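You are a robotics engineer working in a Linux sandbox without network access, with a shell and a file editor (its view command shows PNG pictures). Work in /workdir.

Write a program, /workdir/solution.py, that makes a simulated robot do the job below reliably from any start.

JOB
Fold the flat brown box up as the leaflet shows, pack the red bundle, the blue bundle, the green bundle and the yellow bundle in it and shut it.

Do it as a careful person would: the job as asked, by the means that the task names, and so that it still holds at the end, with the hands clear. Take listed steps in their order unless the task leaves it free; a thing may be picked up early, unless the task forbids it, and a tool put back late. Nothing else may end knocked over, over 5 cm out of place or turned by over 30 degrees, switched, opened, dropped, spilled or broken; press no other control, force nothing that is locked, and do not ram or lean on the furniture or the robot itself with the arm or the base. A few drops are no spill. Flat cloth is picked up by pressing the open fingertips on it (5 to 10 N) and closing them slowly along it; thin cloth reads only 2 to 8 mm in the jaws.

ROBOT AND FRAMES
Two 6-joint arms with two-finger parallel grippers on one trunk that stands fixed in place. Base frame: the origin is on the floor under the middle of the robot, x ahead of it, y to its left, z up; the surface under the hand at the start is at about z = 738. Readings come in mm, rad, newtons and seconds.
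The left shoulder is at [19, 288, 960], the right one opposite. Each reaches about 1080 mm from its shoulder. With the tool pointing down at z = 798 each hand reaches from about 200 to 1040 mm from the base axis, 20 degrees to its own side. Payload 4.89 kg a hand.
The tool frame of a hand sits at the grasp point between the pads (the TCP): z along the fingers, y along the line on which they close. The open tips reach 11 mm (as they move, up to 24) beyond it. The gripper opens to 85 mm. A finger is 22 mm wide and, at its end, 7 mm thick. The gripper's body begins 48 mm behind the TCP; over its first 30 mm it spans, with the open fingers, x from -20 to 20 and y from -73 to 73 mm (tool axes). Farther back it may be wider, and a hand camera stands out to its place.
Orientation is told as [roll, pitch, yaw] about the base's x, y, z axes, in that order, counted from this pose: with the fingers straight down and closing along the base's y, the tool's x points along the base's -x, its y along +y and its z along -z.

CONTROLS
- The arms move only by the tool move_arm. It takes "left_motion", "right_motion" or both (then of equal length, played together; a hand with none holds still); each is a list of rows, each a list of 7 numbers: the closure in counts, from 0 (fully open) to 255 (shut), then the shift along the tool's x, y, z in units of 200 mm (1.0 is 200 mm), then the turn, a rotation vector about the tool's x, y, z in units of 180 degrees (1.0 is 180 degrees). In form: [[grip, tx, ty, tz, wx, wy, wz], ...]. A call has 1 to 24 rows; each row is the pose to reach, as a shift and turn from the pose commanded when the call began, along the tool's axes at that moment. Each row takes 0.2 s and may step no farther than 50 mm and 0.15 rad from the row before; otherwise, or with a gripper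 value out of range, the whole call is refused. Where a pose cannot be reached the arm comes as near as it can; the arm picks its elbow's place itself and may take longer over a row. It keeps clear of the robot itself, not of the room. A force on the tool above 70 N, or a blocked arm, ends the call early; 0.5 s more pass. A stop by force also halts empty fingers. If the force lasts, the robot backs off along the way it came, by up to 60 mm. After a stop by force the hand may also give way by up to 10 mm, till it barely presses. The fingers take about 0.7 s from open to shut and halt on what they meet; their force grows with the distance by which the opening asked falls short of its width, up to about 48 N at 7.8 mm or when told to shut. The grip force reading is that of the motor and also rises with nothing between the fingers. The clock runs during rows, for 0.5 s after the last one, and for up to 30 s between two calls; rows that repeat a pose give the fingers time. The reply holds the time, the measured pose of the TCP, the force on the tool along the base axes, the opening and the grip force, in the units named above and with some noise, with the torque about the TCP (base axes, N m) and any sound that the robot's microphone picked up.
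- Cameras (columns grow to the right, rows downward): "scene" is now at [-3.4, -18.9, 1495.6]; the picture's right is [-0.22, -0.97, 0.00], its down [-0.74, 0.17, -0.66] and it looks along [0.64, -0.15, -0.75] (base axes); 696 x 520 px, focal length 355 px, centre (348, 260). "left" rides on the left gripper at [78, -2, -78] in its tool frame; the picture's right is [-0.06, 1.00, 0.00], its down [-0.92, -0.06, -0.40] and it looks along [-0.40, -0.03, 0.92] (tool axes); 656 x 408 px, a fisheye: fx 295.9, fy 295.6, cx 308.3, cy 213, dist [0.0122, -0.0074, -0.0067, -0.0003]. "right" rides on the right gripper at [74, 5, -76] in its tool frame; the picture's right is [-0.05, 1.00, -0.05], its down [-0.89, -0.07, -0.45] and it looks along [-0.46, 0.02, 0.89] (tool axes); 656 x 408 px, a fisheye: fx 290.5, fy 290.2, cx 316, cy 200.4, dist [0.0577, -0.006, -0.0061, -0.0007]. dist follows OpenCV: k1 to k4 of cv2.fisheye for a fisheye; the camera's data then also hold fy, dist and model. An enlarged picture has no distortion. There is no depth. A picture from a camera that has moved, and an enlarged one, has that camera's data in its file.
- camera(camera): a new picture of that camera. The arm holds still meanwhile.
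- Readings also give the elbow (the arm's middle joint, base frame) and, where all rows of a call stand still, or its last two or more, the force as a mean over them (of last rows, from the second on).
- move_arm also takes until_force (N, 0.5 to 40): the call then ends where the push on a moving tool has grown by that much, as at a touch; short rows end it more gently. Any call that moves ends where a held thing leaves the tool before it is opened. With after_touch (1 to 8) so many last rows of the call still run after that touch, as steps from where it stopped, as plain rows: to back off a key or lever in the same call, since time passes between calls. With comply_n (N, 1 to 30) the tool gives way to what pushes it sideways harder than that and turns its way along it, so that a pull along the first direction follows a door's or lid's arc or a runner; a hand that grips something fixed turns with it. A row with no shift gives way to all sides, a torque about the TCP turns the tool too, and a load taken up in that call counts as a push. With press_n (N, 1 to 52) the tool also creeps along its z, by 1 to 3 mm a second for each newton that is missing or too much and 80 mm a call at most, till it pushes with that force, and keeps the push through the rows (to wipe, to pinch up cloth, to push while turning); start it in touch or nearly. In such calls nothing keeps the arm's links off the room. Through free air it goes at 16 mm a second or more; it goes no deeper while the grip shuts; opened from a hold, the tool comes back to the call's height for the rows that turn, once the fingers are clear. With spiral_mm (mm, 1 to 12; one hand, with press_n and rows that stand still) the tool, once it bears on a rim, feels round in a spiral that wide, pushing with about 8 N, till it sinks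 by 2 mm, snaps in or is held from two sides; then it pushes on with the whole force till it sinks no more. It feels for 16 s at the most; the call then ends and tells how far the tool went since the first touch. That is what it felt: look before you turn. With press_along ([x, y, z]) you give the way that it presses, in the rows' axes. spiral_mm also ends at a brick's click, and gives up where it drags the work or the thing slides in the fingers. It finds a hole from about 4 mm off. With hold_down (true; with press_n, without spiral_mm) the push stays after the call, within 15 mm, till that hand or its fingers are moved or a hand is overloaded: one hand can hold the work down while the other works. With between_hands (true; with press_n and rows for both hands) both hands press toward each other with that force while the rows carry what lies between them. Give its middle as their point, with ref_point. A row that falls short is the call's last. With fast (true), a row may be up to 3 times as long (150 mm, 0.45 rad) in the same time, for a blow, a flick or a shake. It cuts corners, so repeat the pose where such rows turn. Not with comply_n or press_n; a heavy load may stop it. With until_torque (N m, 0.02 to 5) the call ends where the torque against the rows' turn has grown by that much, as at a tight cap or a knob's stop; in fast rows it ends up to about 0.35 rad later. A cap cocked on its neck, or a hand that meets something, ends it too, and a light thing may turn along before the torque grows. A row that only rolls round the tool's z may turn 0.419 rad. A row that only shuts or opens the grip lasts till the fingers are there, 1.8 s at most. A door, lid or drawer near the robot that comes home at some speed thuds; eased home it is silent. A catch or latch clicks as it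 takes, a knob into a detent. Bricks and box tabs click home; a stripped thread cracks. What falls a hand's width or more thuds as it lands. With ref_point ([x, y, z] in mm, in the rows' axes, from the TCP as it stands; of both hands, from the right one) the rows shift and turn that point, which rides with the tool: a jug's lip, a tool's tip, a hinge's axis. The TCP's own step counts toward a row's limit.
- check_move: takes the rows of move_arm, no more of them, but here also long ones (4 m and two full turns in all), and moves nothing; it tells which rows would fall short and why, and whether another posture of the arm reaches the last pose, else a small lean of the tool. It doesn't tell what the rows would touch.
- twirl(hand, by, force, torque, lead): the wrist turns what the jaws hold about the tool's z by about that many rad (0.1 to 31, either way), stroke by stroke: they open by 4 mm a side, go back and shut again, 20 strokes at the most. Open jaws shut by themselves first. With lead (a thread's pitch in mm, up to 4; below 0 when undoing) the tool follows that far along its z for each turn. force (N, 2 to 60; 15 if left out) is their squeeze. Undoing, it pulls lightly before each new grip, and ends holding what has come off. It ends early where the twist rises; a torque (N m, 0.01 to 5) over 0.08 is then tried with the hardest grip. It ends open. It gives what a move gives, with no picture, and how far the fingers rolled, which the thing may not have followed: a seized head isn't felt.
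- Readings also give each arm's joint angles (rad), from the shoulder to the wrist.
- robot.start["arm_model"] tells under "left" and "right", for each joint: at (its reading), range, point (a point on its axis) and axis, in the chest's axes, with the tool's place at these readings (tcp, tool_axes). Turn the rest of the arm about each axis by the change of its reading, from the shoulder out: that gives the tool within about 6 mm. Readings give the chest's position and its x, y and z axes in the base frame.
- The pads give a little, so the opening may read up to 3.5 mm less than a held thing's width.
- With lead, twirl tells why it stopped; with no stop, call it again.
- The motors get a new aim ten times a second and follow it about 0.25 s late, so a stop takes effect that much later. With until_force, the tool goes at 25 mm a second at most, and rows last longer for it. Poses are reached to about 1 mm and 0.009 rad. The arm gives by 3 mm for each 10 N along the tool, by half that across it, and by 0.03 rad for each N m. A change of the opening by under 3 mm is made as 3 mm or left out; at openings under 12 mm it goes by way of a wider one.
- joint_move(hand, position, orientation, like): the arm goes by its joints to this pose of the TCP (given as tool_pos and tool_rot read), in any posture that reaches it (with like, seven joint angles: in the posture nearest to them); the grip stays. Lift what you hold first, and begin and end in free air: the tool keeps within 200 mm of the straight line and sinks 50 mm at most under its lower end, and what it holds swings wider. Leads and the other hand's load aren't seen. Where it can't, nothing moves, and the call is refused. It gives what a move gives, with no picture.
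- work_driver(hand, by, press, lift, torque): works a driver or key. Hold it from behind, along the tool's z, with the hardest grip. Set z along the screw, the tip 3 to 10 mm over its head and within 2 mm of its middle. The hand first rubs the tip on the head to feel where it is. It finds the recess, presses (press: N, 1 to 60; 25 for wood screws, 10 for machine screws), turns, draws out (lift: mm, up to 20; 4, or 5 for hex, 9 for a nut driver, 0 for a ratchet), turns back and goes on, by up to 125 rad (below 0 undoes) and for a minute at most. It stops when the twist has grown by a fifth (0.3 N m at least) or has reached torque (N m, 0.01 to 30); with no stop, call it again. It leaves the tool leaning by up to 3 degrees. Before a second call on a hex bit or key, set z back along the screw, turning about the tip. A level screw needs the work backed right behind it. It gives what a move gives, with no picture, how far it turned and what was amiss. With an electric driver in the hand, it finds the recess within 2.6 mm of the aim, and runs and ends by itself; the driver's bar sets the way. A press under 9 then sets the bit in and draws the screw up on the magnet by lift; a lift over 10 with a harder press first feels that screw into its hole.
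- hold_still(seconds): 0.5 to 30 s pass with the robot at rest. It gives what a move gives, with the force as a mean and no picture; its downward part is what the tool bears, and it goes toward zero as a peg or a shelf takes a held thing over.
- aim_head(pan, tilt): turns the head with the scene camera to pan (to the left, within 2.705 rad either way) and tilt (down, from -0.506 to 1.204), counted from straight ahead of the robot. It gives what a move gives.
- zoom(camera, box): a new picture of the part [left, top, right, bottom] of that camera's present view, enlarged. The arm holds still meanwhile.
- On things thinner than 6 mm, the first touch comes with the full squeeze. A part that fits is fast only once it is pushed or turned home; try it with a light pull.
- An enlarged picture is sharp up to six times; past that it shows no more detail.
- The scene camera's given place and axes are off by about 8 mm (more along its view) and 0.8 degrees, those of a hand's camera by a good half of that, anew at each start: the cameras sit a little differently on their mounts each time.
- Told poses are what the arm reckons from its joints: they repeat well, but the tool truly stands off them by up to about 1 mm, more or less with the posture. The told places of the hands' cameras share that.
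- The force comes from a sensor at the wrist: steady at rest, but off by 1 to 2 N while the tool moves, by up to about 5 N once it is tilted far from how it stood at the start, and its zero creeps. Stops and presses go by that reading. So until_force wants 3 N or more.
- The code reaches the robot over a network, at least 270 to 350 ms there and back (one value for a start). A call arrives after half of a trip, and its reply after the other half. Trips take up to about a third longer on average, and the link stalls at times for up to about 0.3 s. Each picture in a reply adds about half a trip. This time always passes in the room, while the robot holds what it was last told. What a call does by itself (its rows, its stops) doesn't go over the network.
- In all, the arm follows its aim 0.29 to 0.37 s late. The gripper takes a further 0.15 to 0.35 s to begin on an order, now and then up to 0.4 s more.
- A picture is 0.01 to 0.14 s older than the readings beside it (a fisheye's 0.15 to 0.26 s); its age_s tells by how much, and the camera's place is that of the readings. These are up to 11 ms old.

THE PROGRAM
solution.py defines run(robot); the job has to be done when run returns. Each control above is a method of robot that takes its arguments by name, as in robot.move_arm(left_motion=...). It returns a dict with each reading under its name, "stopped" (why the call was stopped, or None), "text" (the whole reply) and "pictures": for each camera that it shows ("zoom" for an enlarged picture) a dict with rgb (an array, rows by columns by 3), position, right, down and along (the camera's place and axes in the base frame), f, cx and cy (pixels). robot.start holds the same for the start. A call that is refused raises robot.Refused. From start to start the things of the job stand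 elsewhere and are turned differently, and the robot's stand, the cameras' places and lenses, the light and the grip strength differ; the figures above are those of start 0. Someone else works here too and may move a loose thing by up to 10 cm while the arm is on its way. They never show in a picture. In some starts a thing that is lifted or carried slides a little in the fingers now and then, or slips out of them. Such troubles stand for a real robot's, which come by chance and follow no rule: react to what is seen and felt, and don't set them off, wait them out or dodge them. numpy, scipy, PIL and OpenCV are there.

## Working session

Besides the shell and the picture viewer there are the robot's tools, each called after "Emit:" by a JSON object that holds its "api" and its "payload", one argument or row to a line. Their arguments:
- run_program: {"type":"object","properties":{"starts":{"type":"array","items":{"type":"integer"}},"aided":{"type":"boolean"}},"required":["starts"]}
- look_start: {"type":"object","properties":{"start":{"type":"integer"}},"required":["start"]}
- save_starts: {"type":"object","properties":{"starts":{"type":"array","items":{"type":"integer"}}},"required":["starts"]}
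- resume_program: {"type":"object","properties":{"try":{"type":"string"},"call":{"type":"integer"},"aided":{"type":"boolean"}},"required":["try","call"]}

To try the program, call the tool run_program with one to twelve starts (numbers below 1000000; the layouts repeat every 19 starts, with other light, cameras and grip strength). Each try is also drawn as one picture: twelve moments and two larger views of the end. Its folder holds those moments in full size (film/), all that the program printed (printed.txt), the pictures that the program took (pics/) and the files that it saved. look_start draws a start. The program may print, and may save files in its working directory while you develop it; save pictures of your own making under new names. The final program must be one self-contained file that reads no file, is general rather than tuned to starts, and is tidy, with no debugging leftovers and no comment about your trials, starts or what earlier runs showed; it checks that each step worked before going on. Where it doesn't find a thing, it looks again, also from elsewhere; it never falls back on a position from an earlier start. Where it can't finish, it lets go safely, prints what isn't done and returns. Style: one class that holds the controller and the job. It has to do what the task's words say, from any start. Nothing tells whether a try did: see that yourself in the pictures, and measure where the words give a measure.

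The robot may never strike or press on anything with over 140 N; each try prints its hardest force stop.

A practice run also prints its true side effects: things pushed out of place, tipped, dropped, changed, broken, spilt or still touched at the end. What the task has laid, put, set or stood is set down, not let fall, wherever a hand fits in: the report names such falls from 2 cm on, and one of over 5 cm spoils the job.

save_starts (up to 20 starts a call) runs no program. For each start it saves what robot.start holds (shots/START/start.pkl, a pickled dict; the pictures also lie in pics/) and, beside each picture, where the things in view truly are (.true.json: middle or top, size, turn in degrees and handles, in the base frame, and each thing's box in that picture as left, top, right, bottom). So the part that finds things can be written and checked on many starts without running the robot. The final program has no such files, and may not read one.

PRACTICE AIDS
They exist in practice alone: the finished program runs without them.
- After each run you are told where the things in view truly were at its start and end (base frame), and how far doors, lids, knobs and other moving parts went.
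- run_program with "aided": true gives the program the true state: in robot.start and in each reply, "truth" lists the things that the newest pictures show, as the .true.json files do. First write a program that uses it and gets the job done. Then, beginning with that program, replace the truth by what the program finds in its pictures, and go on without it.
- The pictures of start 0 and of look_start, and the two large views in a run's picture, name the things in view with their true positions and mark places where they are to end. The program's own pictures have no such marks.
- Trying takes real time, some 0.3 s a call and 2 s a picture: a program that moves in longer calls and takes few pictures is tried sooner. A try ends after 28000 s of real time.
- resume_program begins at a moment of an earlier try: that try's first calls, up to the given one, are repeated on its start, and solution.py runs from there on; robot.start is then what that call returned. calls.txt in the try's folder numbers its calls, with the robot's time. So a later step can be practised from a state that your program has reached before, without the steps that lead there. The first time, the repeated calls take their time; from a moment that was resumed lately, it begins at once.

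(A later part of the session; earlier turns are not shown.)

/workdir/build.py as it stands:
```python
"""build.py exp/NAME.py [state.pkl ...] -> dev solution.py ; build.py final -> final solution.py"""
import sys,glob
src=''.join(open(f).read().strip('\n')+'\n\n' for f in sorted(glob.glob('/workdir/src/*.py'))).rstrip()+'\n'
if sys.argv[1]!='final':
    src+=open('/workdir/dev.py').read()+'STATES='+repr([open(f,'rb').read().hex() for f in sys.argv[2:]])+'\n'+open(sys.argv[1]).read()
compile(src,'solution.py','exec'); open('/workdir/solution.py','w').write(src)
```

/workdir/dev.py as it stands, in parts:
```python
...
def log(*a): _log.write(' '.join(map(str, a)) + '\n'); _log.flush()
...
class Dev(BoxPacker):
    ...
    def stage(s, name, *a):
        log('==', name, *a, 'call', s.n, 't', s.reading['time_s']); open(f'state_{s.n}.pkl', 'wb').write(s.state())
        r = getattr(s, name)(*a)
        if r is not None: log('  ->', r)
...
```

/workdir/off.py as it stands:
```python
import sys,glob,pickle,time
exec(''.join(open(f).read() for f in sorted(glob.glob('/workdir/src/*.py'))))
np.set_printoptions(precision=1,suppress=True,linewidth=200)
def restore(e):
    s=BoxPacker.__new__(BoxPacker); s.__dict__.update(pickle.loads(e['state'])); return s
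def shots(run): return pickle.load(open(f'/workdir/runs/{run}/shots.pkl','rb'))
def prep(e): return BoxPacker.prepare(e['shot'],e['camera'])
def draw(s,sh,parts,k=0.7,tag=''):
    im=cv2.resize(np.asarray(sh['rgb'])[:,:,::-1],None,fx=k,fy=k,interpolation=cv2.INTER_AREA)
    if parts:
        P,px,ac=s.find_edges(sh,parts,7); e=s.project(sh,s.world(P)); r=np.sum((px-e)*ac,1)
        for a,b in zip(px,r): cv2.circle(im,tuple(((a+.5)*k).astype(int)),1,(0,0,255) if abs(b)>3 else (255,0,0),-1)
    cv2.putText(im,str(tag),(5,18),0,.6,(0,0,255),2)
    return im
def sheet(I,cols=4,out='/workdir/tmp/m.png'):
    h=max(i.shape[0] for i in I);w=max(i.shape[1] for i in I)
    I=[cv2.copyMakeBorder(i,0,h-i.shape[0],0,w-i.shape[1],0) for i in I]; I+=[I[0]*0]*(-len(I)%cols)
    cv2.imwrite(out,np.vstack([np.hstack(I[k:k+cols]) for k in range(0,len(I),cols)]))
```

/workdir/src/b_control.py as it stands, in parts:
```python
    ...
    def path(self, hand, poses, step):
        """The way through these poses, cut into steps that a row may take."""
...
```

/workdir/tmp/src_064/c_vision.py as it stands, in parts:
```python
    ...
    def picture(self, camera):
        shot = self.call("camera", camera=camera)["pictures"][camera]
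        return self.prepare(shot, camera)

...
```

Emit:
{"api": "run_program", "payload": {
  "starts": [100,101,102,103,104,105,106,107,108,109]
}}

```text
start 100: the program ran to its end; ended at 792 s after 307 calls; force stops 0; side effects: none; picture: runs/064_start100/film.png
truly, at the start (base frame, mm): flat brown box middle [625.0, 21.0, 732.0], turned 8.0 degrees; red bundle middle [653.0, -383.0, 742.0], turned 166.0 degrees; flat brown box inside top [625.0, 23.0, 733.0], turned 8.0 degrees; blue bundle middle [521.0, -325.0, 742.0], turned 164.0 degrees; green bundle middle [636.0, -217.0, 742.0], turned -110.0 degrees; yellow bundle middle [752.0, -312.0, 742.0], turned -8.0 degrees; flat brown box back wall middle [610.0, 124.0, 732.0], turned to -0.0 degrees (shut 90.0, open 0.0); flat brown box right side middle [742.0, 38.0, 732.0], turned to 0.0 degrees (shut 90.0, open 0.0); flat brown box right back ear middle [727.0, 139.0, 732.0], turned to 0.0 degrees (shut 90.0, open 0.0); flat brown box left side middle [508.0, 5.0, 732.0], turned to 0.0 degrees (shut 90.0, open 0.0); flat brown box left back ear middle [494.0, 107.0, 732.0], turned to 0.0 degrees (shut 90.0, open 0.0); flat brown box lid middle [597.0, 221.0, 732.0], turned to 0.0 degrees (shut 90.0, open 0.0); flat brown box front wall middle [639.0, -81.0, 732.0], turned to -0.0 degrees (shut 90.0, open 0.0); flat brown box right lid wing middle [704.0, 239.0, 732.0], turned to 0.0 degrees (shut 90.0, open 0.0); flat brown box wall top middle [643.0, -106.0, 732.0], turned to -0.0 degrees (shut 90.0, open 0.0); flat brown box right front ear middle [756.0, -66.0, 732.0], turned to -0.0 degrees (shut 90.0, open 0.0)
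truly, at the end (base frame, mm): flat brown box middle [570.0, 52.0, 732.0], turned -4.0 degrees; red bundle middle [634.0, 50.0, 745.0], turned 176.0 degrees; flat brown box inside top [570.0, 54.0, 733.0], turned -4.0 degrees; blue bundle middle [601.0, 51.0, 745.0], turned 176.0 degrees; green bundle middle [558.0, 55.0, 745.0], turned 175.0 degrees; yellow bundle middle [514.0, 59.0, 745.0], turned -5.0 degrees; flat brown box left back ear middle [504.0, 136.0, 753.0], turned to 89.3 degrees (shut 90.0, open 0.0)
truly, parts that move: flat brown box back wall turns from 90 (shut) to 0 (open) degrees: -0 at the start, -0 to 90.6 on the way, 87.2 at the end; flat brown box right side turns from 90 (shut) to 0 (open) degrees: 0 at the start, 0 to 146.7 on the way, 89.6 at the end; flat brown box right back ear turns from 90 (shut) to 0 (open) degrees: 0 at the start, -28.3 to 154.5 on the way, 89.4 at the end; flat brown box left side turns from 90 (shut) to 0 (open) degrees: 0 at the start, -0.3 to 151.2 on the way, 89.8 at the end; flat brown box left back ear turns from 90 (shut) to 0 (open) degrees: 0 at the start, -47.1 to 152.9 on the way, 89.3 at the end; flat brown box lid turns from 90 (shut) to 0 (open) degrees: 0 at the start, -0.6 to 95.2 on the way, 95.2 at the end; flat brown box front wall turns from 90 (shut) to 0 (open) degrees: -0 at the start, -0 to 90.7 on the way, 89.3 at the end; flat brown box right lid wing turns from 90 (shut) to 0 (open) degrees: 0 at the start, 0 to 158 on the way, 93.6 at the end
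The box is folded, packed and shut.

start 101: the program ran to its end; ended at 757 s after 285 calls; force stops 0; side effects: none; picture: runs/064_start101/film.png
truly, at the start (base frame, mm): flat brown box middle [594.0, -33.0, 751.0], turned -10.0 degrees; red bundle middle [678.0, -383.0, 762.0], turned 164.0 degrees; flat brown box inside top [594.0, -32.0, 752.0], turned -10.0 degrees; blue bundle middle [592.0, -321.0, 762.0], turned -174.0 degrees; green bundle middle [898.0, -362.0, 762.0], turned 38.0 degrees; yellow bundle middle [494.0, -252.0, 762.0], turned -54.0 degrees; flat brown box back wall middle [613.0, 68.0, 751.0], turned to -0.0 degrees (shut 90.0, open 0.0); flat brown box left back ear middle [497.0, 89.0, 751.0], turned to 0.0 degrees (shut 90.0, open 0.0); flat brown box left side middle [478.0, -12.0, 751.0], turned to 0.0 degrees (shut 90.0, open 0.0); flat brown box lid middle [630.0, 165.0, 751.0], turned to 0.0 degrees (shut 90.0, open 0.0); flat brown box front wall middle [575.0, -135.0, 751.0], turned to -0.0 degrees (shut 90.0, open 0.0); flat brown box left lid wing middle [524.0, 187.0, 751.0], turned to 0.0 degrees (shut 90.0, open 0.0); flat brown box right back ear middle [728.0, 46.0, 751.0], turned to 0.0 degrees (shut 90.0, open 0.0); flat brown box right side middle [710.0, -55.0, 751.0], turned to 0.0 degrees (shut 90.0, open 0.0); flat brown box left front ear middle [459.0, -115.0, 751.0], turned to -0.0 degrees (shut 90.0, open 0.0); flat brown box wall top middle [571.0, -159.0, 751.0], turned to -0.0 degrees (shut 90.0, open 0.0)
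truly, at the end (base frame, mm): flat brown box middle [534.0, 27.0, 751.0], turned -4.0 degrees; red bundle middle [598.0, 21.0, 765.0], turned 176.0 degrees; flat brown box inside top [534.0, 28.0, 752.0], turned -4.0 degrees; blue bundle middle [565.0, 27.0, 765.0], turned 176.0 degrees; green bundle middle [522.0, 29.0, 765.0], turned -4.0 degrees; yellow bundle middle [477.0, 33.0, 765.0], turned 176.0 degrees; new module middle [563.0, 488.0, 764.0], turned -91.0 degrees; flat brown box wall top middle [529.0, -52.0, 794.0], turned to 89.8 degrees (shut 90.0, open 0.0); flat brown box left back ear middle [467.0, 110.0, 772.0], turned to 89.9 degrees (shut 90.0, open 0.0); flat brown box back wall middle [540.0, 109.0, 773.0], turned to 87.3 degrees (shut 90.0, open 0.0); flat brown box front wall middle [528.0, -55.0, 773.0], turned to 89.3 degrees (shut 90.0, open 0.0); flat brown box inner wall middle [529.0, -48.0, 773.0], turned to 89.2 degrees (shut 90.0, open 0.0); flat brown box left front ear middle [459.0, -47.0, 773.0], turned to 89.5 degrees (shut 90.0, open 0.0)
truly, parts that move: flat brown box back wall turns from 90 (shut) to 0 (open) degrees: -0 at the start, -0 to 90.6 on the way, 87.3 at the end; flat brown box left back ear turns from 90 (shut) to 0 (open) degrees: 0 at the start, -38.8 to 152.5 on the way, 89.9 at the end; flat brown box left side turns from 90 (shut) to 0 (open) degrees: 0 at the start, -0.4 to 149.1 on the way, 89.6 at the end; flat brown box lid turns from 90 (shut) to 0 (open) degrees: 0 at the start, -0.7 to 95.2 on the way, 95.2 at the end; flat brown box front wall turns from 90 (shut) to 0 (open) degrees: -0 at the start, -0 to 90.6 on the way, 89.3 at the end; flat brown box left lid wing turns from 90 (shut) to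 0 (open) degrees: 0 at the start, 0 to 162 on the way, 92.6 at the end; flat brown box right back ear turns from 90 (shut) to 0 (open) degrees: 0 at the start, -27.5 to 154.6 on the way, 89.7 at the end; flat brown box right side turns from 90 (shut) to 0 (open) degrees: 0 at the start, 0 to 145.9 on the way, 89.6 at the end
The box is folded, packed and shut.

start 102: the program ran to its end; ended at 739 s after 286 calls; force stops 0; side effects: none; picture: runs/064_start102/film.png
truly, at the start (base frame, mm): flat brown box middle [548.0, 67.0, 749.0], turned -4.0 degrees; red bundle middle [432.0, -320.0, 760.0], turned 47.0 degrees; flat brown box inside top [548.0, 69.0, 750.0], turned -4.0 degrees; blue bundle middle [548.0, -304.0, 760.0], turned -43.0 degrees; green bundle middle [635.0, -316.0, 760.0], turned -85.0 degrees; yellow bundle middle [490.0, -174.0, 760.0], turned -134.0 degrees; flat brown box back wall middle [556.0, 170.0, 749.0], turned to -0.0 degrees (shut 90.0, open 0.0); flat brown box right side middle [666.0, 58.0, 749.0], turned to 0.0 degrees (shut 90.0, open 0.0); flat brown box front wall middle [540.0, -36.0, 749.0], turned to -0.0 degrees (shut 90.0, open 0.0); flat brown box left side middle [430.0, 76.0, 749.0], turned to 0.0 degrees (shut 90.0, open 0.0); flat brown box right back ear middle [673.0, 160.0, 749.0], turned to 0.0 degrees (shut 90.0, open 0.0); flat brown box left back ear middle [438.0, 178.0, 749.0], turned to 0.0 degrees (shut 90.0, open 0.0); flat brown box wall top middle [538.0, -61.0, 749.0], turned to -0.0 degrees (shut 90.0, open 0.0); flat brown box right front ear middle [658.0, -47.0, 749.0], turned to -0.0 degrees (shut 90.0, open 0.0); flat brown box inner wall middle [537.0, -85.0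, 749.0], turned to 0.0 degrees (shut 90.0, open 0.0); flat brown box left front ear middle [422.0, -29.0, 749.0], turned to -0.0 degrees (shut 90.0, open 0.0)
truly, at the end (base frame, mm): flat brown box middle [497.0, 66.0, 749.0], turned -2.0 degrees; red bundle middle [562.0, 68.0, 763.0], turned -1.0 degrees; flat brown box inside top [497.0, 68.0, 750.0], turned -2.0 degrees; blue bundle middle [529.0, 68.0, 763.0], turned 179.0 degrees; green bundle middle [484.0, 69.0, 763.0], turned 178.0 degrees; yellow bundle middle [438.0, 71.0, 763.0], turned 178.0 degrees; flat brown box back wall middle [499.0, 148.0, 770.0], turned to 90.0 degrees (shut 90.0, open 0.0); flat brown box left back ear middle [427.0, 146.0, 770.0], turned to 90.0 degrees (shut 90.0, open 0.0); flat brown box right back ear middle [572.0, 143.0, 770.0], turned to 89.5 degrees (shut 90.0, open 0.0); flat brown box lid middle [497.0, 71.0, 788.0], turned to 92.5 degrees (shut 90.0, open 0.0)
truly, parts that move: flat brown box back wall turns from 90 (shut) to 0 (open) degrees: -0 at the start, -0 to 90.6 on the way, 90 at the end; flat brown box right side turns from 90 (shut) to 0 (open) degrees: 0 at the start, 0 to 146.3 on the way, 89.3 at the end; flat brown box front wall turns from 90 (shut) to 0 (open) degrees: -0 at the start, -0 to 90.6 on the way, 89.3 at the end; flat brown box left side turns from 90 (shut) to 0 (open) degrees: 0 at the start, -1 to 152 on the way, 90 at the end; flat brown box right back ear turns from 90 (shut) to 0 (open) degrees: 0 at the start, -27.9 to 153.9 on the way, 89.5 at the end; flat brown box left back ear turns from 90 (shut) to 0 (open) degrees: 0 at the start, -50 to 153.7 on the way, 90 at the end; flat brown box wall top turns from 90 (shut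) to 0 (open) degrees: -0 at the start, -0 to 97.9 on the way, 90.5 at the end; flat brown box right front ear turns from 90 (shut) to 0 (open) degrees: -0 at the start, -27.9 to 153.5 on the way, 89.5 at the end
The box is folded, packed and shut.

start 103: the program ran to its end; ended at 749 s after 284 calls; force stops 0; side effects: none; picture: runs/064_start103/film.png
truly, at the start (base frame, mm): flat brown box middle [517.0, -53.0, 750.0], turned 4.0 degrees; red bundle middle [447.0, -266.0, 762.0], turned 33.0 degrees; flat brown box inside top [517.0, -51.0, 751.0], turned 4.0 degrees; blue bundle middle [515.0, -322.0, 762.0], turned -7.0 degrees; green bundle middle [445.0, -416.0, 762.0], turned 65.0 degrees; yellow bundle middle [601.0, -334.0, 762.0], turned -36.0 degrees; flat brown box back wall middle [509.0, 50.0, 750.0], turned to -0.0 degrees (shut 90.0, open 0.0); flat brown box right side middle [635.0, -44.0, 750.0], turned to 0.0 degrees (shut 90.0, open 0.0); flat brown box inner wall middle [529.0, -205.0, 750.0], turned to 0.0 degrees (shut 90.0, open 0.0); flat brown box right back ear middle [626.0, 58.0, 750.0], turned to 0.0 degrees (shut 90.0, open 0.0); leaflet middle [819.0, 10.0, 881.0], turned -95.0 degrees; flat brown box wall top middle [527.0, -181.0, 750.0], turned to -0.0 degrees (shut 90.0, open 0.0); flat brown box front wall middle [525.0, -156.0, 750.0], turned to -0.0 degrees (shut 90.0, open 0.0); flat brown box left front ear middle [407.0, -167.0, 750.0], turned to -0.0 degrees (shut 90.0, open 0.0); flat brown box right front ear middle [643.0, -149.0, 750.0], turned to -0.0 degrees (shut 90.0, open 0.0); flat brown box lid middle [501.0, 148.0, 750.0], turned to 0.0 degrees (shut 90.0, open 0.0)
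truly, at the end (base frame, mm): flat brown box middle [501.0, -19.0, 750.0], turned -3.0 degrees; red bundle middle [567.0, -18.0, 765.0], turned -3.0 degrees; flat brown box inside top [501.0, -17.0, 751.0], turned -3.0 degrees; blue bundle middle [535.0, -16.0, 765.0], turned -3.0 degrees; green bundle middle [489.0, -12.0, 765.0], turned -3.0 degrees; yellow bundle middle [442.0, -10.0, 765.0], turned 177.0 degrees; flat brown box wall top middle [497.0, -97.0, 793.0], turned to 87.5 degrees (shut 90.0, open 0.0); yellow tray middle [570.0, 436.0, 760.0], turned -139.0 degrees; flat brown box front wall middle [497.0, -100.0, 771.0], turned to 89.3 degrees (shut 90.0, open 0.0); flat brown box inner wall middle [497.0, -93.0, 772.0], turned to 91.5 degrees (shut 90.0, open 0.0); flat brown box right front ear middle [566.0, -101.0, 771.0], turned to 89.5 degrees (shut 90.0, open 0.0); flat brown box lid flap middle [497.0, -89.0, 769.0], turned to 85.5 degrees (shut 90.0, open 0.0); flat brown box left front ear middle [427.0, -93.0, 771.0], turned to 89.5 degrees (shut 90.0, open 0.0); new module middle [469.0, 529.0, 762.0], turned -90.0 degrees
truly, parts that move: flat brown box back wall turns from 90 (shut) to 0 (open) degrees: -0 at the start, -0 to 90.6 on the way, 88.2 at the end; flat brown box right side turns from 90 (shut) to 0 (open) degrees: 0 at the start, 0 to 145.9 on the way, 89.5 at the end; flat brown box inner wall turns from 90 (shut) to 0 (open) degrees: 0 at the start, 0 to 108.8 on the way, 91.5 at the end; flat brown box right back ear turns from 90 (shut) to 0 (open) degrees: 0 at the start, -27.6 to 153.9 on the way, 89.4 at the end; flat brown box wall top turns from 90 (shut) to 0 (open) degrees: -0 at the start, -0 to 97.9 on the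 way, 87.5 at the end; flat brown box front wall turns from 90 (shut) to 0 (open) degrees: -0 at the start, -0 to 90.7 on the way, 89.3 at the end; flat brown box left front ear turns from 90 (shut) to 0 (open) degrees: -0 at the start, -37.4 to 153.7 on the way, 89.5 at the end; flat brown box right front ear turns from 90 (shut) to 0 (open) degrees: -0 at the start, -27.6 to 154.4 on the way, 89.5 at the end
The box is folded, packed and shut.

start 104: the program ran to its end; ended at 60 s after 25 calls; force stops 1, the hardest at 70 N; side effects: none; picture: runs/064_start104/film.png
truly, at the start (base frame, mm): flat brown box middle [584.0, 182.0, 750.0], turned 10.0 degrees; red bundle middle [619.0, -87.0, 761.0], turned 84.0 degrees; flat brown box inside top [584.0, 183.0, 751.0], turned 10.0 degrees; blue bundle middle [808.0, -213.0, 761.0], turned 20.0 degrees; green bundle middle [677.0, -206.0, 761.0], turned -11.0 degrees; yellow bundle middle [587.0, -245.0, 761.0], turned 69.0 degrees; flat brown box back wall middle [566.0, 283.0, 750.0], turned to -0.0 degrees (shut 90.0, open 0.0); flat brown box left side middle [468.0, 160.0, 750.0], turned to 0.0 degrees (shut 90.0, open 0.0); flat brown box right side middle [701.0, 203.0, 750.0], turned to 0.0 degrees (shut 90.0, open 0.0); flat brown box left back ear middle [450.0, 261.0, 750.0], turned to 0.0 degrees (shut 90.0, open 0.0); flat brown box front wall middle [603.0, 80.0, 750.0], turned to -0.0 degrees (shut 90.0, open 0.0); flat brown box right back ear middle [682.0, 304.0, 750.0], turned to 0.0 degrees (shut 90.0, open 0.0); flat brown box wall top middle [607.0, 56.0, 750.0], turned to -0.0 degrees (shut 90.0, open 0.0); flat brown box lid middle [548.0, 380.0, 750.0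], turned to 0.0 degrees (shut 90.0, open 0.0); leaflet middle [838.0, 175.0, 881.0], turned -77.0 degrees; flat brown box left front ear middle [487.0, 57.0, 750.0], turned to -0.0 degrees (shut 90.0, open 0.0)
truly, at the end (base frame, mm): flat brown box middle [585.0, 183.0, 750.0], turned 11.0 degrees; red bundle middle [619.0, -87.0, 761.0], turned 84.0 degrees; flat brown box inside top [584.0, 184.0, 752.0], turned 11.0 degrees; blue bundle middle [808.0, -213.0, 761.0], turned 20.0 degrees; green bundle middle [677.0, -206.0, 761.0], turned -11.0 degrees; yellow bundle middle [587.0, -245.0, 761.0], turned 69.0 degrees; leaflet middle [838.0, 175.0, 881.0], turned -77.0 degrees; flat brown box left back ear middle [449.0, 261.0, 750.0], turned to 0.3 degrees (shut 90.0, open 0.0); flat brown box right front ear middle [721.0, 102.0, 750.0], turned to 0.1 degrees (shut 90.0, open 0.0); flat brown box left lid wing middle [439.0, 362.0, 750.0], turned to 0.0 degrees (shut 90.0, open 0.0); flat brown box inner wall middle [614.0, 33.0, 750.0], turned to 0.0 degrees (shut 90.0, open 0.0); flat brown box wall top middle [610.0, 57.0, 750.0], turned to 0.0 degrees (shut 90.0, open 0.0); flat brown box front wall middle [605.0, 81.0, 750.0], turned to -0.0 degrees (shut 90.0, open 0.0); flat brown box back wall middle [565.0, 284.0, 750.0], turned to -0.0 degrees (shut 90.0, open 0.0); flat brown box left side middle [469.0, 160.0, 750.0], turned to 0.0 degrees (shut 90.0, open 0.0); flat brown box lid middle [546.0, 380.0, 750.0], turned to 0.0 degrees (shut 90.0, open 0.0)
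truly, parts that move: flat brown box back wall turns from 90 (shut) to 0 (open) degrees: -0 at the start, -0.1 to -0 on the way, -0 at the end; flat brown box left side turns from 90 (shut) to 0 (open) degrees: 0 at the start, 0 to 0 on the way, 0 at the end; flat brown box right side turns from 90 (shut) to 0 (open) degrees: 0 at the start, 0 to 0 on the way, 0 at the end; flat brown box left back ear turns from 90 (shut) to 0 (open) degrees: 0 at the start, 0 to 0.3 on the way, 0.3 at the end; flat brown box front wall turns from 90 (shut) to 0 (open) degrees: -0 at the start, -0 to -0 on the way, -0 at the end; flat brown box right back ear turns from 90 (shut) to 0 (open) degrees: 0 at the start, 0 to 0 on the way, 0 at the end; flat brown box wall top turns from 90 (shut) to 0 (open) degrees: -0 at the start, -0 to -0 on the way, 0 at the end; flat brown box lid turns from 90 (shut) to 0 (open) degrees: 0 at the start, 0 to 0 on the way, 0 at the end
Stopped: stopped in row 7 (left hand): the force on the tool passed its limit at 70 N (the readings are from after the stop); the commanded pose is now the measured one. Not done: laying the box ready, the side walls, the ears, the front wall, the back wall and the flap, the wings, raising the lid, packing, shutting the lid, taking the hands clear.

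start 105: the program ran to its end; ended at 850 s after 331 calls; force stops 0; side effects: none; picture: runs/064_start105/film.png
truly, at the start (base frame, mm): flat brown box middle [593.0, -93.0, 751.0], turned 9.0 degrees; red bundle middle [713.0, -368.0, 762.0], turned -67.0 degrees; flat brown box inside top [593.0, -91.0, 753.0], turned 9.0 degrees; blue bundle middle [419.0, -400.0, 762.0], turned -2.0 degrees; green bundle middle [430.0, -269.0, 762.0], turned -172.0 degrees; yellow bundle middle [514.0, -344.0, 762.0], turned -156.0 degrees; flat brown box back wall middle [577.0, 9.0, 751.0], turned to -0.0 degrees (shut 90.0, open 0.0); flat brown box left back ear middle [461.0, -10.0, 751.0], turned to 0.0 degrees (shut 90.0, open 0.0); flat brown box lid middle [562.0, 106.0, 751.0], turned to 0.0 degrees (shut 90.0, open 0.0); flat brown box right back ear middle [693.0, 27.0, 751.0], turned to 0.0 degrees (shut 90.0, open 0.0); flat brown box left lid wing middle [454.0, 92.0, 751.0], turned to 0.0 degrees (shut 90.0, open 0.0); flat brown box left side middle [476.0, -111.0, 751.0], turned to 0.0 degrees (shut 90.0, open 0.0); flat brown box right lid wing middle [668.0, 126.0, 751.0], turned to 0.0 degrees (shut 90.0, open 0.0); flat brown box right side middle [710.0, -75.0, 751.0], turned to 0.0 degrees (shut 90.0, open 0.0); flat brown box lid flap middle [547.0, 198.0, 751.0], turned to 0.0 degrees (shut 90.0, open 0.0); flat brown box front wall middle [609.0, -195.0, 751.0], turned to -0.0 degrees (shut 90.0, open 0.0)
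truly, at the end (base frame, mm): flat brown box middle [499.0, 28.0, 751.0], turned -11.0 degrees; red bundle middle [563.0, 16.0, 765.0], turned 169.0 degrees; flat brown box inside top [500.0, 29.0, 753.0], turned -11.0 degrees; blue bundle middle [530.0, 23.0, 765.0], turned -10.0 degrees; green bundle middle [488.0, 32.0, 765.0], turned 168.0 degrees; yellow bundle middle [442.0, 41.0, 765.0], turned 169.0 degrees; new module middle [585.0, 485.0, 765.0], turned -98.0 degrees; flat brown box wall top middle [484.0, -49.0, 795.0], turned to 83.0 degrees (shut 90.0, open 0.0); flat brown box left back ear middle [443.0, 119.0, 773.0], turned to 89.5 degrees (shut 90.0, open 0.0); flat brown box back wall middle [515.0, 108.0, 773.0], turned to 89.5 degrees (shut 90.0, open 0.0); flat brown box right front ear middle [552.0, -63.0, 773.0], turned to 89.5 degrees (shut 90.0, open 0.0); flat brown box front wall middle [484.0, -53.0, 773.0], turned to 89.5 degrees (shut 90.0, open 0.0); flat brown box inner wall middle [485.0, -46.0, 774.0], turned to 97.5 degrees (shut 90.0, open 0.0)
truly, parts that move: flat brown box back wall turns from 90 (shut) to 0 (open) degrees: -0 at the start, -0 to 90.6 on the way, 89.5 at the end; flat brown box left back ear turns from 90 (shut) to 0 (open) degrees: 0 at the start, -33.2 to 154 on the way, 89.5 at the end; flat brown box lid turns from 90 (shut) to 0 (open) degrees: 0 at the start, -0.7 to 92.9 on the way, 92.9 at the end; flat brown box right back ear turns from 90 (shut) to 0 (open) degrees: 0 at the start, -27.9 to 154.1 on the way, 89.5 at the end; flat brown box left lid wing turns from 90 (shut) to 0 (open) degrees: 0 at the start, 0 to 162.2 on the way, 94.4 at the end; flat brown box left side turns from 90 (shut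) to 0 (open) degrees: 0 at the start, -0.7 to 147.8 on the way, 89.4 at the end; flat brown box right lid wing turns from 90 (shut) to 0 (open) degrees: 0 at the start, 0 to 160.7 on the way, 95.3 at the end; flat brown box right side turns from 90 (shut) to 0 (open) degrees: 0 at the start, 0 to 146.4 on the way, 89.4 at the end
The box is folded, packed and shut.

start 106: the program ran to its end; ended at 733 s after 278 calls; force stops 0; side effects: none; picture: runs/064_start106/film.png
truly, at the start (base frame, mm): flat brown box middle [609.0, -251.0, 748.0], turned -18.0 degrees; red bundle middle [701.0, -728.0, 759.0], turned -3.0 degrees; flat brown box inside top [610.0, -250.0, 749.0], turned -18.0 degrees; blue bundle middle [574.0, -540.0, 759.0], turned -161.0 degrees; green bundle middle [522.0, -603.0, 759.0], turned 64.0 degrees; yellow bundle middle [495.0, -679.0, 759.0], turned -146.0 degrees; flat brown box left lid wing middle [570.0, -24.0, 748.0], turned to 0.0 degrees (shut 90.0, open 0.0); flat brown box left back ear middle [529.0, -117.0, 748.0], turned to 0.0 degrees (shut 90.0, open 0.0); flat brown box lid middle [672.0, -60.0, 748.0], turned to 0.0 degrees (shut 90.0, open 0.0); flat brown box lid flap middle [701.0, 29.0, 748.0], turned to 0.0 degrees (shut 90.0, open 0.0); flat brown box back wall middle [641.0, -153.0, 748.0], turned to -0.0 degrees (shut 90.0, open 0.0); flat brown box inner wall middle [561.0, -396.0, 748.0], turned to 0.0 degrees (shut 90.0, open 0.0); flat brown box left side middle [497.0, -215.0, 748.0], turned to 0.0 degrees (shut 90.0, open 0.0); flat brown box right lid wing middle [776.0, -91.0, 748.0], turned to 0.0 degrees (shut 90.0, open 0.0); flat brown box wall top middle [569.0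, -373.0, 748.0], turned to -0.0 degrees (shut 90.0, open 0.0); flat brown box front wall middle [577.0, -350.0, 748.0], turned to -0.0 degrees (shut 90.0, open 0.0)
truly, at the end (base frame, mm): flat brown box middle [550.0, -161.0, 748.0], turned -8.0 degrees; red bundle middle [615.0, -167.0, 762.0], turned -8.0 degrees; flat brown box inside top [551.0, -159.0, 749.0], turned -8.0 degrees; blue bundle middle [583.0, -162.0, 762.0], turned 172.0 degrees; green bundle middle [539.0, -157.0, 762.0], turned -8.0 degrees; yellow bundle middle [494.0, -150.0, 762.0], turned 172.0 degrees; flat brown box wall top middle [539.0, -239.0, 791.0], turned to 90.5 degrees (shut 90.0, open 0.0); flat brown box left front ear middle [470.0, -228.0, 769.0], turned to 89.5 degrees (shut 90.0, open 0.0); flat brown box front wall middle [538.0, -242.0, 769.0], turned to 89.3 degrees (shut 90.0, open 0.0); flat brown box inner wall middle [539.0, -235.0, 770.0], turned to 88.6 degrees (shut 90.0, open 0.0); flat brown box lid flap middle [540.0, -231.0, 767.0], turned to 87.3 degrees (shut 90.0, open 0.0); flat brown box lid middle [551.0, -156.0, 787.0], turned to 92.7 degrees (shut 90.0, open 0.0); flat brown box right front ear middle [608.0, -249.0, 769.0], turned to 89.5 degrees (shut 90.0, open 0.0); flat brown box left lid wing middle [461.0, -145.0, 771.0], turned to 93.5 degrees (shut 90.0, open 0.0); flat brown box left side middle [455.0, -147.0, 769.0], turned to 89.8 degrees (shut 90.0, open 0.0); new module middle [610.0, 287.0, 760.0], turned -95.0 degrees
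truly, parts that move: flat brown box left lid wing turns from 90 (shut) to 0 (open) degrees: 0 at the start, 0 to 163.1 on the way, 93.5 at the end; flat brown box left back ear turns from 90 (shut) to 0 (open) degrees: 0 at the start, -46.7 to 153.7 on the way, 90 at the end; flat brown box lid turns from 90 (shut) to 0 (open) degrees: 0 at the start, -0.7 to 92.7 on the way, 92.7 at the end; flat brown box lid flap turns from 90 (shut) to 0 (open) degrees: 0 at the start, -27 to 102.9 on the way, 87.3 at the end; flat brown box back wall turns from 90 (shut) to 0 (open) degrees: -0 at the start, -0 to 90.6 on the way, 89.7 at the end; flat brown box inner wall turns from 90 (shut) to 0 (open) degrees: 0 at the start, 0 to 108.5 on the way, 88.6 at the end; flat brown box left side turns from 90 (shut) to 0 (open) degrees: 0 at the start, -1.2 to 151.1 on the way, 89.8 at the end; flat brown box right lid wing turns from 90 (shut) to 0 (open) degrees: 0 at the start, 0 to 157.3 on the way, 93.3 at the end
The box is folded, packed and shut.

start 107: the program ran to its end; ended at 763 s after 290 calls; force stops 0; side effects: none; picture: runs/064_start107/film.png
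truly, at the start (base frame, mm): flat brown box middle [671.0, -123.0, 744.0], turned 23.0 degrees; red bundle middle [799.0, -511.0, 754.0], turned 32.0 degrees; flat brown box inside top [671.0, -121.0, 745.0], turned 23.0 degrees; blue bundle middle [654.0, -370.0, 754.0], turned 166.0 degrees; green bundle middle [678.0, -549.0, 754.0], turned 160.0 degrees; yellow bundle middle [556.0, -487.0, 754.0], turned -30.0 degrees; flat brown box back wall middle [631.0, -28.0, 744.0], turned to -0.0 degrees (shut 90.0, open 0.0); flat brown box left back ear middle [523.0, -75.0, 744.0], turned to 0.0 degrees (shut 90.0, open 0.0); flat brown box lid middle [593.0, 62.0, 744.0], turned to -0.0 degrees (shut 90.0, open 0.0); flat brown box left lid wing middle [492.0, 23.0, 744.0], turned to 0.0 degrees (shut 90.0, open 0.0); flat brown box left side middle [563.0, -169.0, 744.0], turned to 0.0 degrees (shut 90.0, open 0.0); flat brown box right back ear middle [740.0, 18.0, 744.0], turned to 0.0 degrees (shut 90.0, open 0.0); flat brown box right lid wing middle [691.0, 108.0, 744.0], turned to 0.0 degrees (shut 90.0, open 0.0); flat brown box right side middle [780.0, -76.0, 744.0], turned to 0.0 degrees (shut 90.0, open 0.0); flat brown box lid flap middle [556.0, 149.0, 744.0], turned to 0.0 degrees (shut 90.0, open 0.0); flat brown box front wall middle [712.0, -218.0, 744.0], turned to -0.0 degrees (shut 90.0, open 0.0)
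truly, at the end (base frame, mm): flat brown box middle [591.0, -64.0, 744.0], turned -9.0 degrees; red bundle middle [654.0, -74.0, 757.0], turned -9.0 degrees; flat brown box inside top [591.0, -63.0, 745.0], turned -9.0 degrees; blue bundle middle [623.0, -70.0, 757.0], turned 171.0 degrees; green bundle middle [580.0, -61.0, 757.0], turned 171.0 degrees; yellow bundle middle [536.0, -48.0, 757.0], turned 170.0 degrees; flat brown box wall top middle [578.0, -142.0, 787.0], turned to 88.4 degrees (shut 90.0, open 0.0); flat brown box left front ear middle [510.0, -130.0, 765.0], turned to 89.5 degrees (shut 90.0, open 0.0); flat brown box front wall middle [578.0, -145.0, 765.0], turned to 89.3 degrees (shut 90.0, open 0.0); flat brown box inner wall middle [579.0, -138.0, 766.0], turned to 90.7 degrees (shut 90.0, open 0.0); flat brown box lid flap middle [579.0, -134.0, 763.0], turned to 85.6 degrees (shut 90.0, open 0.0); flat brown box right front ear middle [647.0, -153.0, 765.0], turned to 89.5 degrees (shut 90.0, open 0.0); new module middle [662.0, 425.0, 757.0], turned -96.0 degrees; flat brown box lid middle [592.0, -58.0, 783.0], turned to 94.2 degrees (shut 90.0, open 0.0)
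truly, parts that move: flat brown box back wall turns from 90 (shut) to 0 (open) degrees: -0 at the start, -0 to 90.6 on the way, 88.3 at the end; flat brown box left back ear turns from 90 (shut) to 0 (open) degrees: 0 at the start, -38.1 to 154.1 on the way, 89.4 at the end; flat brown box lid turns from 90 (shut) to 0 (open) degrees: -0 at the start, -0.6 to 94.2 on the way, 94.2 at the end; flat brown box left lid wing turns from 90 (shut) to 0 (open) degrees: 0 at the start, 0 to 160.6 on the way, 93.4 at the end; flat brown box left side turns from 90 (shut) to 0 (open) degrees: 0 at the start, -0.2 to 148.9 on the way, 89.5 at the end; flat brown box right back ear turns from 90 (shut) to 0 (open) degrees: 0 at the start, -27.3 to 154.5 on the way, 89.8 at the end; flat brown box right lid wing turns from 90 (shut) to 0 (open) degrees: 0 at the start, 0 to 158.2 on the way, 93.8 at the end; flat brown box right side turns from 90 (shut) to 0 (open) degrees: 0 at the start, 0 to 145.8 on the way, 89.5 at the end
The box is folded, packed and shut.

start 108: the program ran to its end; ended at 760 s after 288 calls; force stops 0; side effects: none; picture: runs/064_start108/film.png
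truly, at the start (base frame, mm): flat brown box middle [611.0, 20.0, 740.0], turned -13.0 degrees; red bundle middle [754.0, -376.0, 751.0], turned -93.0 degrees; flat brown box inside top [611.0, 22.0, 741.0], turned -13.0 degrees; blue bundle middle [598.0, -324.0, 751.0], turned -25.0 degrees; green bundle middle [722.0, -270.0, 751.0], turned -86.0 degrees; yellow bundle middle [532.0, -413.0, 751.0], turned 7.0 degrees; flat brown box left back ear middle [520.0, 147.0, 740.0], turned to 0.0 degrees (shut 90.0, open 0.0); flat brown box left side middle [496.0, 47.0, 740.0], turned to 0.0 degrees (shut 90.0, open 0.0); flat brown box back wall middle [635.0, 120.0, 740.0], turned to -0.0 degrees (shut 90.0, open 0.0); flat brown box left lid wing middle [553.0, 243.0, 740.0], turned to 0.0 degrees (shut 90.0, open 0.0); flat brown box lid middle [658.0, 216.0, 740.0], turned to 0.0 degrees (shut 90.0, open 0.0); flat brown box left front ear middle [472.0, -55.0, 740.0], turned to -0.0 degrees (shut 90.0, open 0.0); flat brown box front wall middle [587.0, -81.0, 740.0], turned to -0.0 degrees (shut 90.0, open 0.0); flat brown box wall top middle [582.0, -105.0, 740.0], turned to -0.0 degrees (shut 90.0, open 0.0); flat brown box right back ear middle [749.0, 93.0, 740.0], turned to 0.0 degrees (shut 90.0, open 0.0); flat brown box right side middle [726.0, -7.0, 740.0], turned to 0.0 degrees (shut 90.0, open 0.0)
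truly, at the end (base frame, mm): flat brown box middle [538.0, 14.0, 740.0], turned -5.0 degrees; red bundle middle [602.0, 12.0, 754.0], turned 175.0 degrees; flat brown box inside top [538.0, 15.0, 741.0], turned -5.0 degrees; blue bundle middle [572.0, 13.0, 754.0], turned 175.0 degrees; green bundle middle [527.0, 18.0, 754.0], turned 175.0 degrees; yellow bundle middle [479.0, 23.0, 754.0], turned -5.0 degrees; flat brown box wall top middle [532.0, -65.0, 783.0], turned to 86.4 degrees (shut 90.0, open 0.0); flat brown box front wall middle [531.0, -68.0, 762.0], turned to 89.3 degrees (shut 90.0, open 0.0)
truly, parts that move: flat brown box left back ear turns from 90 (shut) to 0 (open) degrees: 0 at the start, -40.2 to 152.8 on the way, 89.5 at the end; flat brown box left side turns from 90 (shut) to 0 (open) degrees: 0 at the start, -0.1 to 149.4 on the way, 89.6 at the end; flat brown box back wall turns from 90 (shut) to 0 (open) degrees: -0 at the start, -0 to 90.6 on the way, 87.2 at the end; flat brown box left lid wing turns from 90 (shut) to 0 (open) degrees: 0 at the start, 0 to 163.6 on the way, 93.1 at the end; flat brown box lid turns from 90 (shut) to 0 (open) degrees: 0 at the start, -0.7 to 95.1 on the way, 95.1 at the end; flat brown box left front ear turns from 90 (shut) to 0 (open) degrees: -0 at the start, -40.2 to 153.1 on the way, 89.5 at the end; flat brown box front wall turns from 90 (shut) to 0 (open) degrees: -0 at the start, -0 to 90.7 on the way, 89.3 at the end; flat brown box wall top turns from 90 (shut) to 0 (open) degrees: -0 at the start, -0 to 98.4 on the way, 86.4 at the end
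The box is folded, packed and shut.

start 109: the program ran to its end; ended at 60 s after 25 calls; force stops 1, the hardest at 70 N; side effects: none; picture: runs/064_start109/film.png
truly, at the start (base frame, mm): flat brown box middle [554.0, 92.0, 733.0], turned 18.0 degrees; red bundle middle [566.0, -379.0, 744.0], turned -30.0 degrees; flat brown box inside top [553.0, 93.0, 734.0], turned 18.0 degrees; blue bundle middle [508.0, -165.0, 744.0], turned 94.0 degrees; green bundle middle [696.0, -401.0, 744.0], turned 43.0 degrees; yellow bundle middle [473.0, -354.0, 744.0], turned 136.0 degrees; flat brown box front wall middle [586.0, -6.0, 733.0], turned to -0.0 degrees (shut 90.0, open 0.0); flat brown box wall top middle [594.0, -30.0, 733.0], turned to -0.0 degrees (shut 90.0, open 0.0); flat brown box inner wall middle [602.0, -53.0, 733.0], turned to 0.0 degrees (shut 90.0, open 0.0); flat brown box left side middle [442.0, 55.0, 733.0], turned to 0.0 degrees (shut 90.0, open 0.0); flat brown box left front ear middle [475.0, -45.0, 733.0], turned to -0.0 degrees (shut 90.0, open 0.0); flat brown box right side middle [666.0, 129.0, 733.0], turned to 0.0 degrees (shut 90.0, open 0.0); flat brown box back wall middle [522.0, 190.0, 733.0], turned to -0.0 degrees (shut 90.0, open 0.0); flat brown box right front ear middle [699.0, 28.0, 733.0], turned to -0.0 degrees (shut 90.0, open 0.0); flat brown box left back ear middle [410.0, 153.0, 733.0], turned to 0.0 degrees (shut 90.0, open 0.0); flat brown box right back ear middle [634.0, 226.0, 733.0], turned to 0.0 degrees (shut 90.0, open 0.0)
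truly, at the end (base frame, mm): flat brown box middle [554.0, 93.0, 733.0], turned 19.0 degrees; red bundle middle [566.0, -379.0, 744.0], turned -30.0 degrees; flat brown box inside top [553.0, 95.0, 734.0], turned 19.0 degrees; blue bundle middle [508.0, -165.0, 744.0], turned 94.0 degrees; green bundle middle [696.0, -401.0, 744.0], turned 43.0 degrees; yellow bundle middle [473.0, -354.0, 744.0], turned 136.0 degrees; leaflet middle [870.0, -10.0, 864.0], turned -92.0 degrees; flat brown box left back ear middle [409.0, 152.0, 733.0], turned to 0.8 degrees (shut 90.0, open 0.0); flat brown box right front ear middle [699.0, 32.0, 733.0], turned to 0.1 degrees (shut 90.0, open 0.0); flat brown box left lid wing middle [385.0, 251.0, 733.0], turned to -0.0 degrees (shut 90.0, open 0.0); flat brown box inner wall middle [603.0, -51.0, 733.0], turned to -0.0 degrees (shut 90.0, open 0.0); flat brown box wall top middle [595.0, -28.0, 733.0], turned to -0.0 degrees (shut 90.0, open 0.0); flat brown box front wall middle [587.0, -5.0, 733.0], turned to 0.0 degrees (shut 90.0, open 0.0); flat brown box back wall middle [520.0, 191.0, 733.0], turned to -0.0 degrees (shut 90.0, open 0.0); flat brown box left side middle [442.0, 55.0, 733.0], turned to -0.0 degrees (shut 90.0, open 0.0); flat brown box lid middle [488.0, 283.0, 733.0], turned to 0.0 degrees (shut 90.0, open 0.0)
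truly, parts that move: flat brown box front wall turns from 90 (shut) to 0 (open) degrees: -0 at the start, -0 to -0 on the way, 0 at the end; flat brown box wall top turns from 90 (shut) to 0 (open) degrees: -0 at the start, -0 to -0 on the way, -0 at the end; flat brown box inner wall turns from 90 (shut) to 0 (open) degrees: 0 at the start, 0 to 0 on the way, -0 at the end; flat brown box left side turns from 90 (shut) to 0 (open) degrees: 0 at the start, 0 to 0 on the way, -0 at the end; flat brown box left front ear turns from 90 (shut) to 0 (open) degrees: -0 at the start, -0 to -0 on the way, 0 at the end; flat brown box right side turns from 90 (shut) to 0 (open) degrees: 0 at the start, 0 to 0.1 on the way, 0.1 at the end; flat brown box back wall turns from 90 (shut) to 0 (open) degrees: -0 at the start, -0.1 to -0 on the way, -0 at the end; flat brown box right front ear turns from 90 (shut) to 0 (open) degrees: -0 at the start, -0 to 0.2 on the way, 0.1 at the end
Stopped: stopped in row 7 (left hand): the force on the tool passed its limit at 70 N (the readings are from after the stop); the commanded pose is now the measured one. Not done: laying the box ready, the side walls, the ears, the front wall, the back wall and the flap, the wings, raising the lid, packing, shutting the lid, taking the hands clear.
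```

```bash
cd /workdir; sed -n '20,26p' runs/064_start104/calls.txt | cut -c1-260; ls runs/064_start104/film runs/064_start104/pics | tr '\n' ' '; cat > tmp/x.py <<'EOF'
from off import *
I=[]
for n in (104,109):
    F=sorted(glob.glob(f'runs/064_start{n}/film/*.png'))
    I+=[cv2.putText(cv2.resize(cv2.imread(f),None,fx=.75,fy=.75),f'{n} '+f.split('/')[-1],(5,18),0,.6,(0,0,255),2) for f in F[-3:-1]]
sheet(I,2)
EOF
./py tmp/x.py
```

```text
20 43.1 s move_arm
21 43.4 s camera
22 48.3 s move_arm
23 50.6 s move_arm
24 55.3 s move_arm
25 60.1 s move_arm
runs/064_start104/film: 00_0s.png 01_4s.png 02_11s.png 03_19s.png 04_24s.png 05_31s.png 06_31s.png 07_36s.png 08_43s.png 09_48s.png 10_55s.png 11_60s.png  runs/064_start104/pics: 000_left.json 000_left.png 000_right.json 000_right.png 000_scene.json 000_scene.png 003_scene.json 003_scene.png 004_zoom.json 004_zoom.png 008_left.json 008_left.png 011_left.json 011_left.png 013_left.json 013_left.png 022_right.json 022_right.png 024_right.json 024_right.png 027_right.json 027_right.png 
```

View /workdir/tmp/m.png

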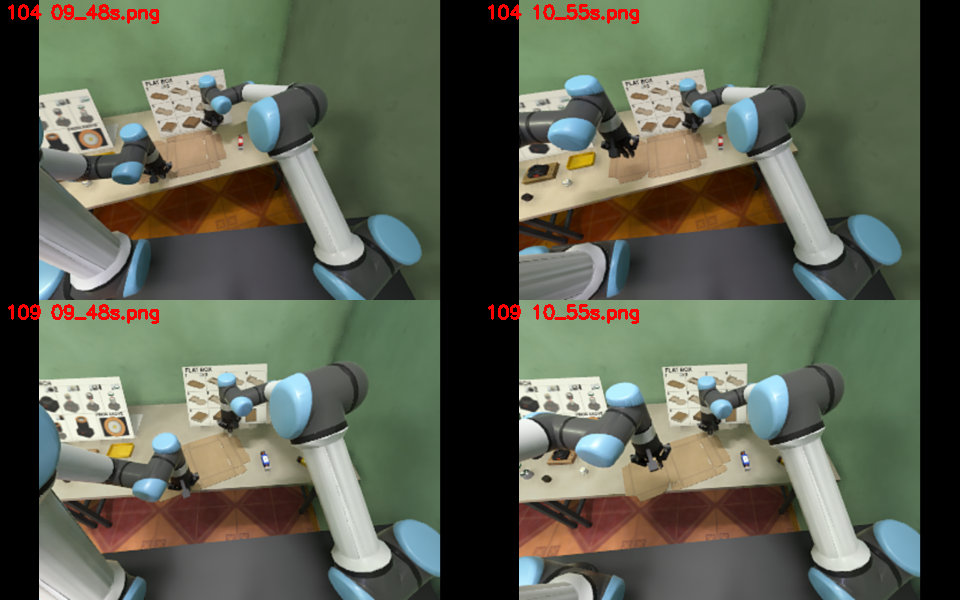

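```bash
cd /workdir && cat > exp/q2.py <<'EOF'
def main(s):
    mv=s.move
    def move(poses,step=40,**o):
        if len(poses)==2 and step==5:
            P={h:s.path(h,poses[h],step) for h in poses}; log({h:len(P[h]) for h in P})
            for k in range(max(map(len,P.values()))):
                mv({h:[P[h][min(k,len(P[h])-1)]] for h in P})
                if k==4: cv2.imwrite('l.png',np.asarray(s.picture('left')['rgb'])[:,:,::-1])
            return
        return mv(poses,step,**o)
    s.move=move
    s.stage('lay_ready')
EOF
python3 build.py exp/q2.py; for d in runs/060_start* runs/062_start*; do grep -E "^ 23 " $d/log.txt | cut -c1-90; done
```

```text
 23 l(-124,136,0)F(-3,2,6)w0 r(106,-142,-0)F(2,-1,2)w0  box(1.0,0.4,-0.1)+0.1  
 23 l(-123,136,0)F(-4,2,7)w0 r(106,-141,0)F(1,-2,5)w0  box(-0.1,0.1,-0.5)-0.2  
 23 l(-127,138,-2)F(-14,6,3)w0 r(106,-142,1)F(1,-2,4)w0  box(0.1,-0.3,0.9)-0.1  
 23 l(-123,136,-0)F(-4,1,7)w0 r(106,-142,-1)F(1,-1,2)w0  box(0.8,1.0,-0.4)+0.1  
 23 l(-123,137,-0)F(-5,1,7)w0 r(106,-142,-1)F(2,-2,5)w0  box(-0.4,-0.4,-0.6)-0.0  
 23 l(-123,136,-2)F(-3,1,2)w0 r(106,-142,-0)F(2,-1,3)w0  box(-0.1,0.5,-0.3)+0.0  
 23 l(-124,136,0)F(-3,1,6)w0 r(108,-143,0)F(1,-3,5)w0  box(-0.4,-0.3,0.1)+0.0  
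 23 l(-123,136,-0)F(-0,0,5)w0 r(107,-142,-0)F(1,-3,4)w0  box(0.6,0.3,-0.4)-0.0  
 23 l(-123,136,0)F(-3,2,6)w0 r(107,-142,-0)F(2,-2,4)w0  box(1.0,0.5,-0.2)+0.0  
 23 l(-123,136,-0)F(-5,2,7)w0 r(107,-142,0)F(2,-2,4)w0  box(-0.1,-0.1,-0.5)-0.1  
 23 l(-122,136,0)F(-2,2,8)w0 r(106,-142,1)F(1,-3,5)w0  box(0.1,-0.3,1.0)-0.2  
 23 l(-123,136,0)F(-5,2,10)w0 r(107,-142,0)F(1,-2,4)w0  box(0.1,-0.3,0.3)-0.2  
 23 l(-123,136,-2)F(-2,1,0)w0 r(105,-142,-0)F(2,-1,2)w0  box(-0.3,0.6,-0.3)-0.1  
 23 l(-123,137,0)F(-4,1,6)w0 r(107,-142,1)F(3,-3,6)w0  box(-0.2,0.4,0.5)+0.1  
 23 l(-122,136,-0)F(-5,2,9)w0 r(107,-142,0)F(2,-2,4)w0  box(0.4,0.9,0.0)-0.1  
 23 l(-123,136,-0)F(-3,1,8)w0 r(106,-142,-0)F(1,-2,2)w0  box(0.5,0.3,-0.4)+0.0  
```

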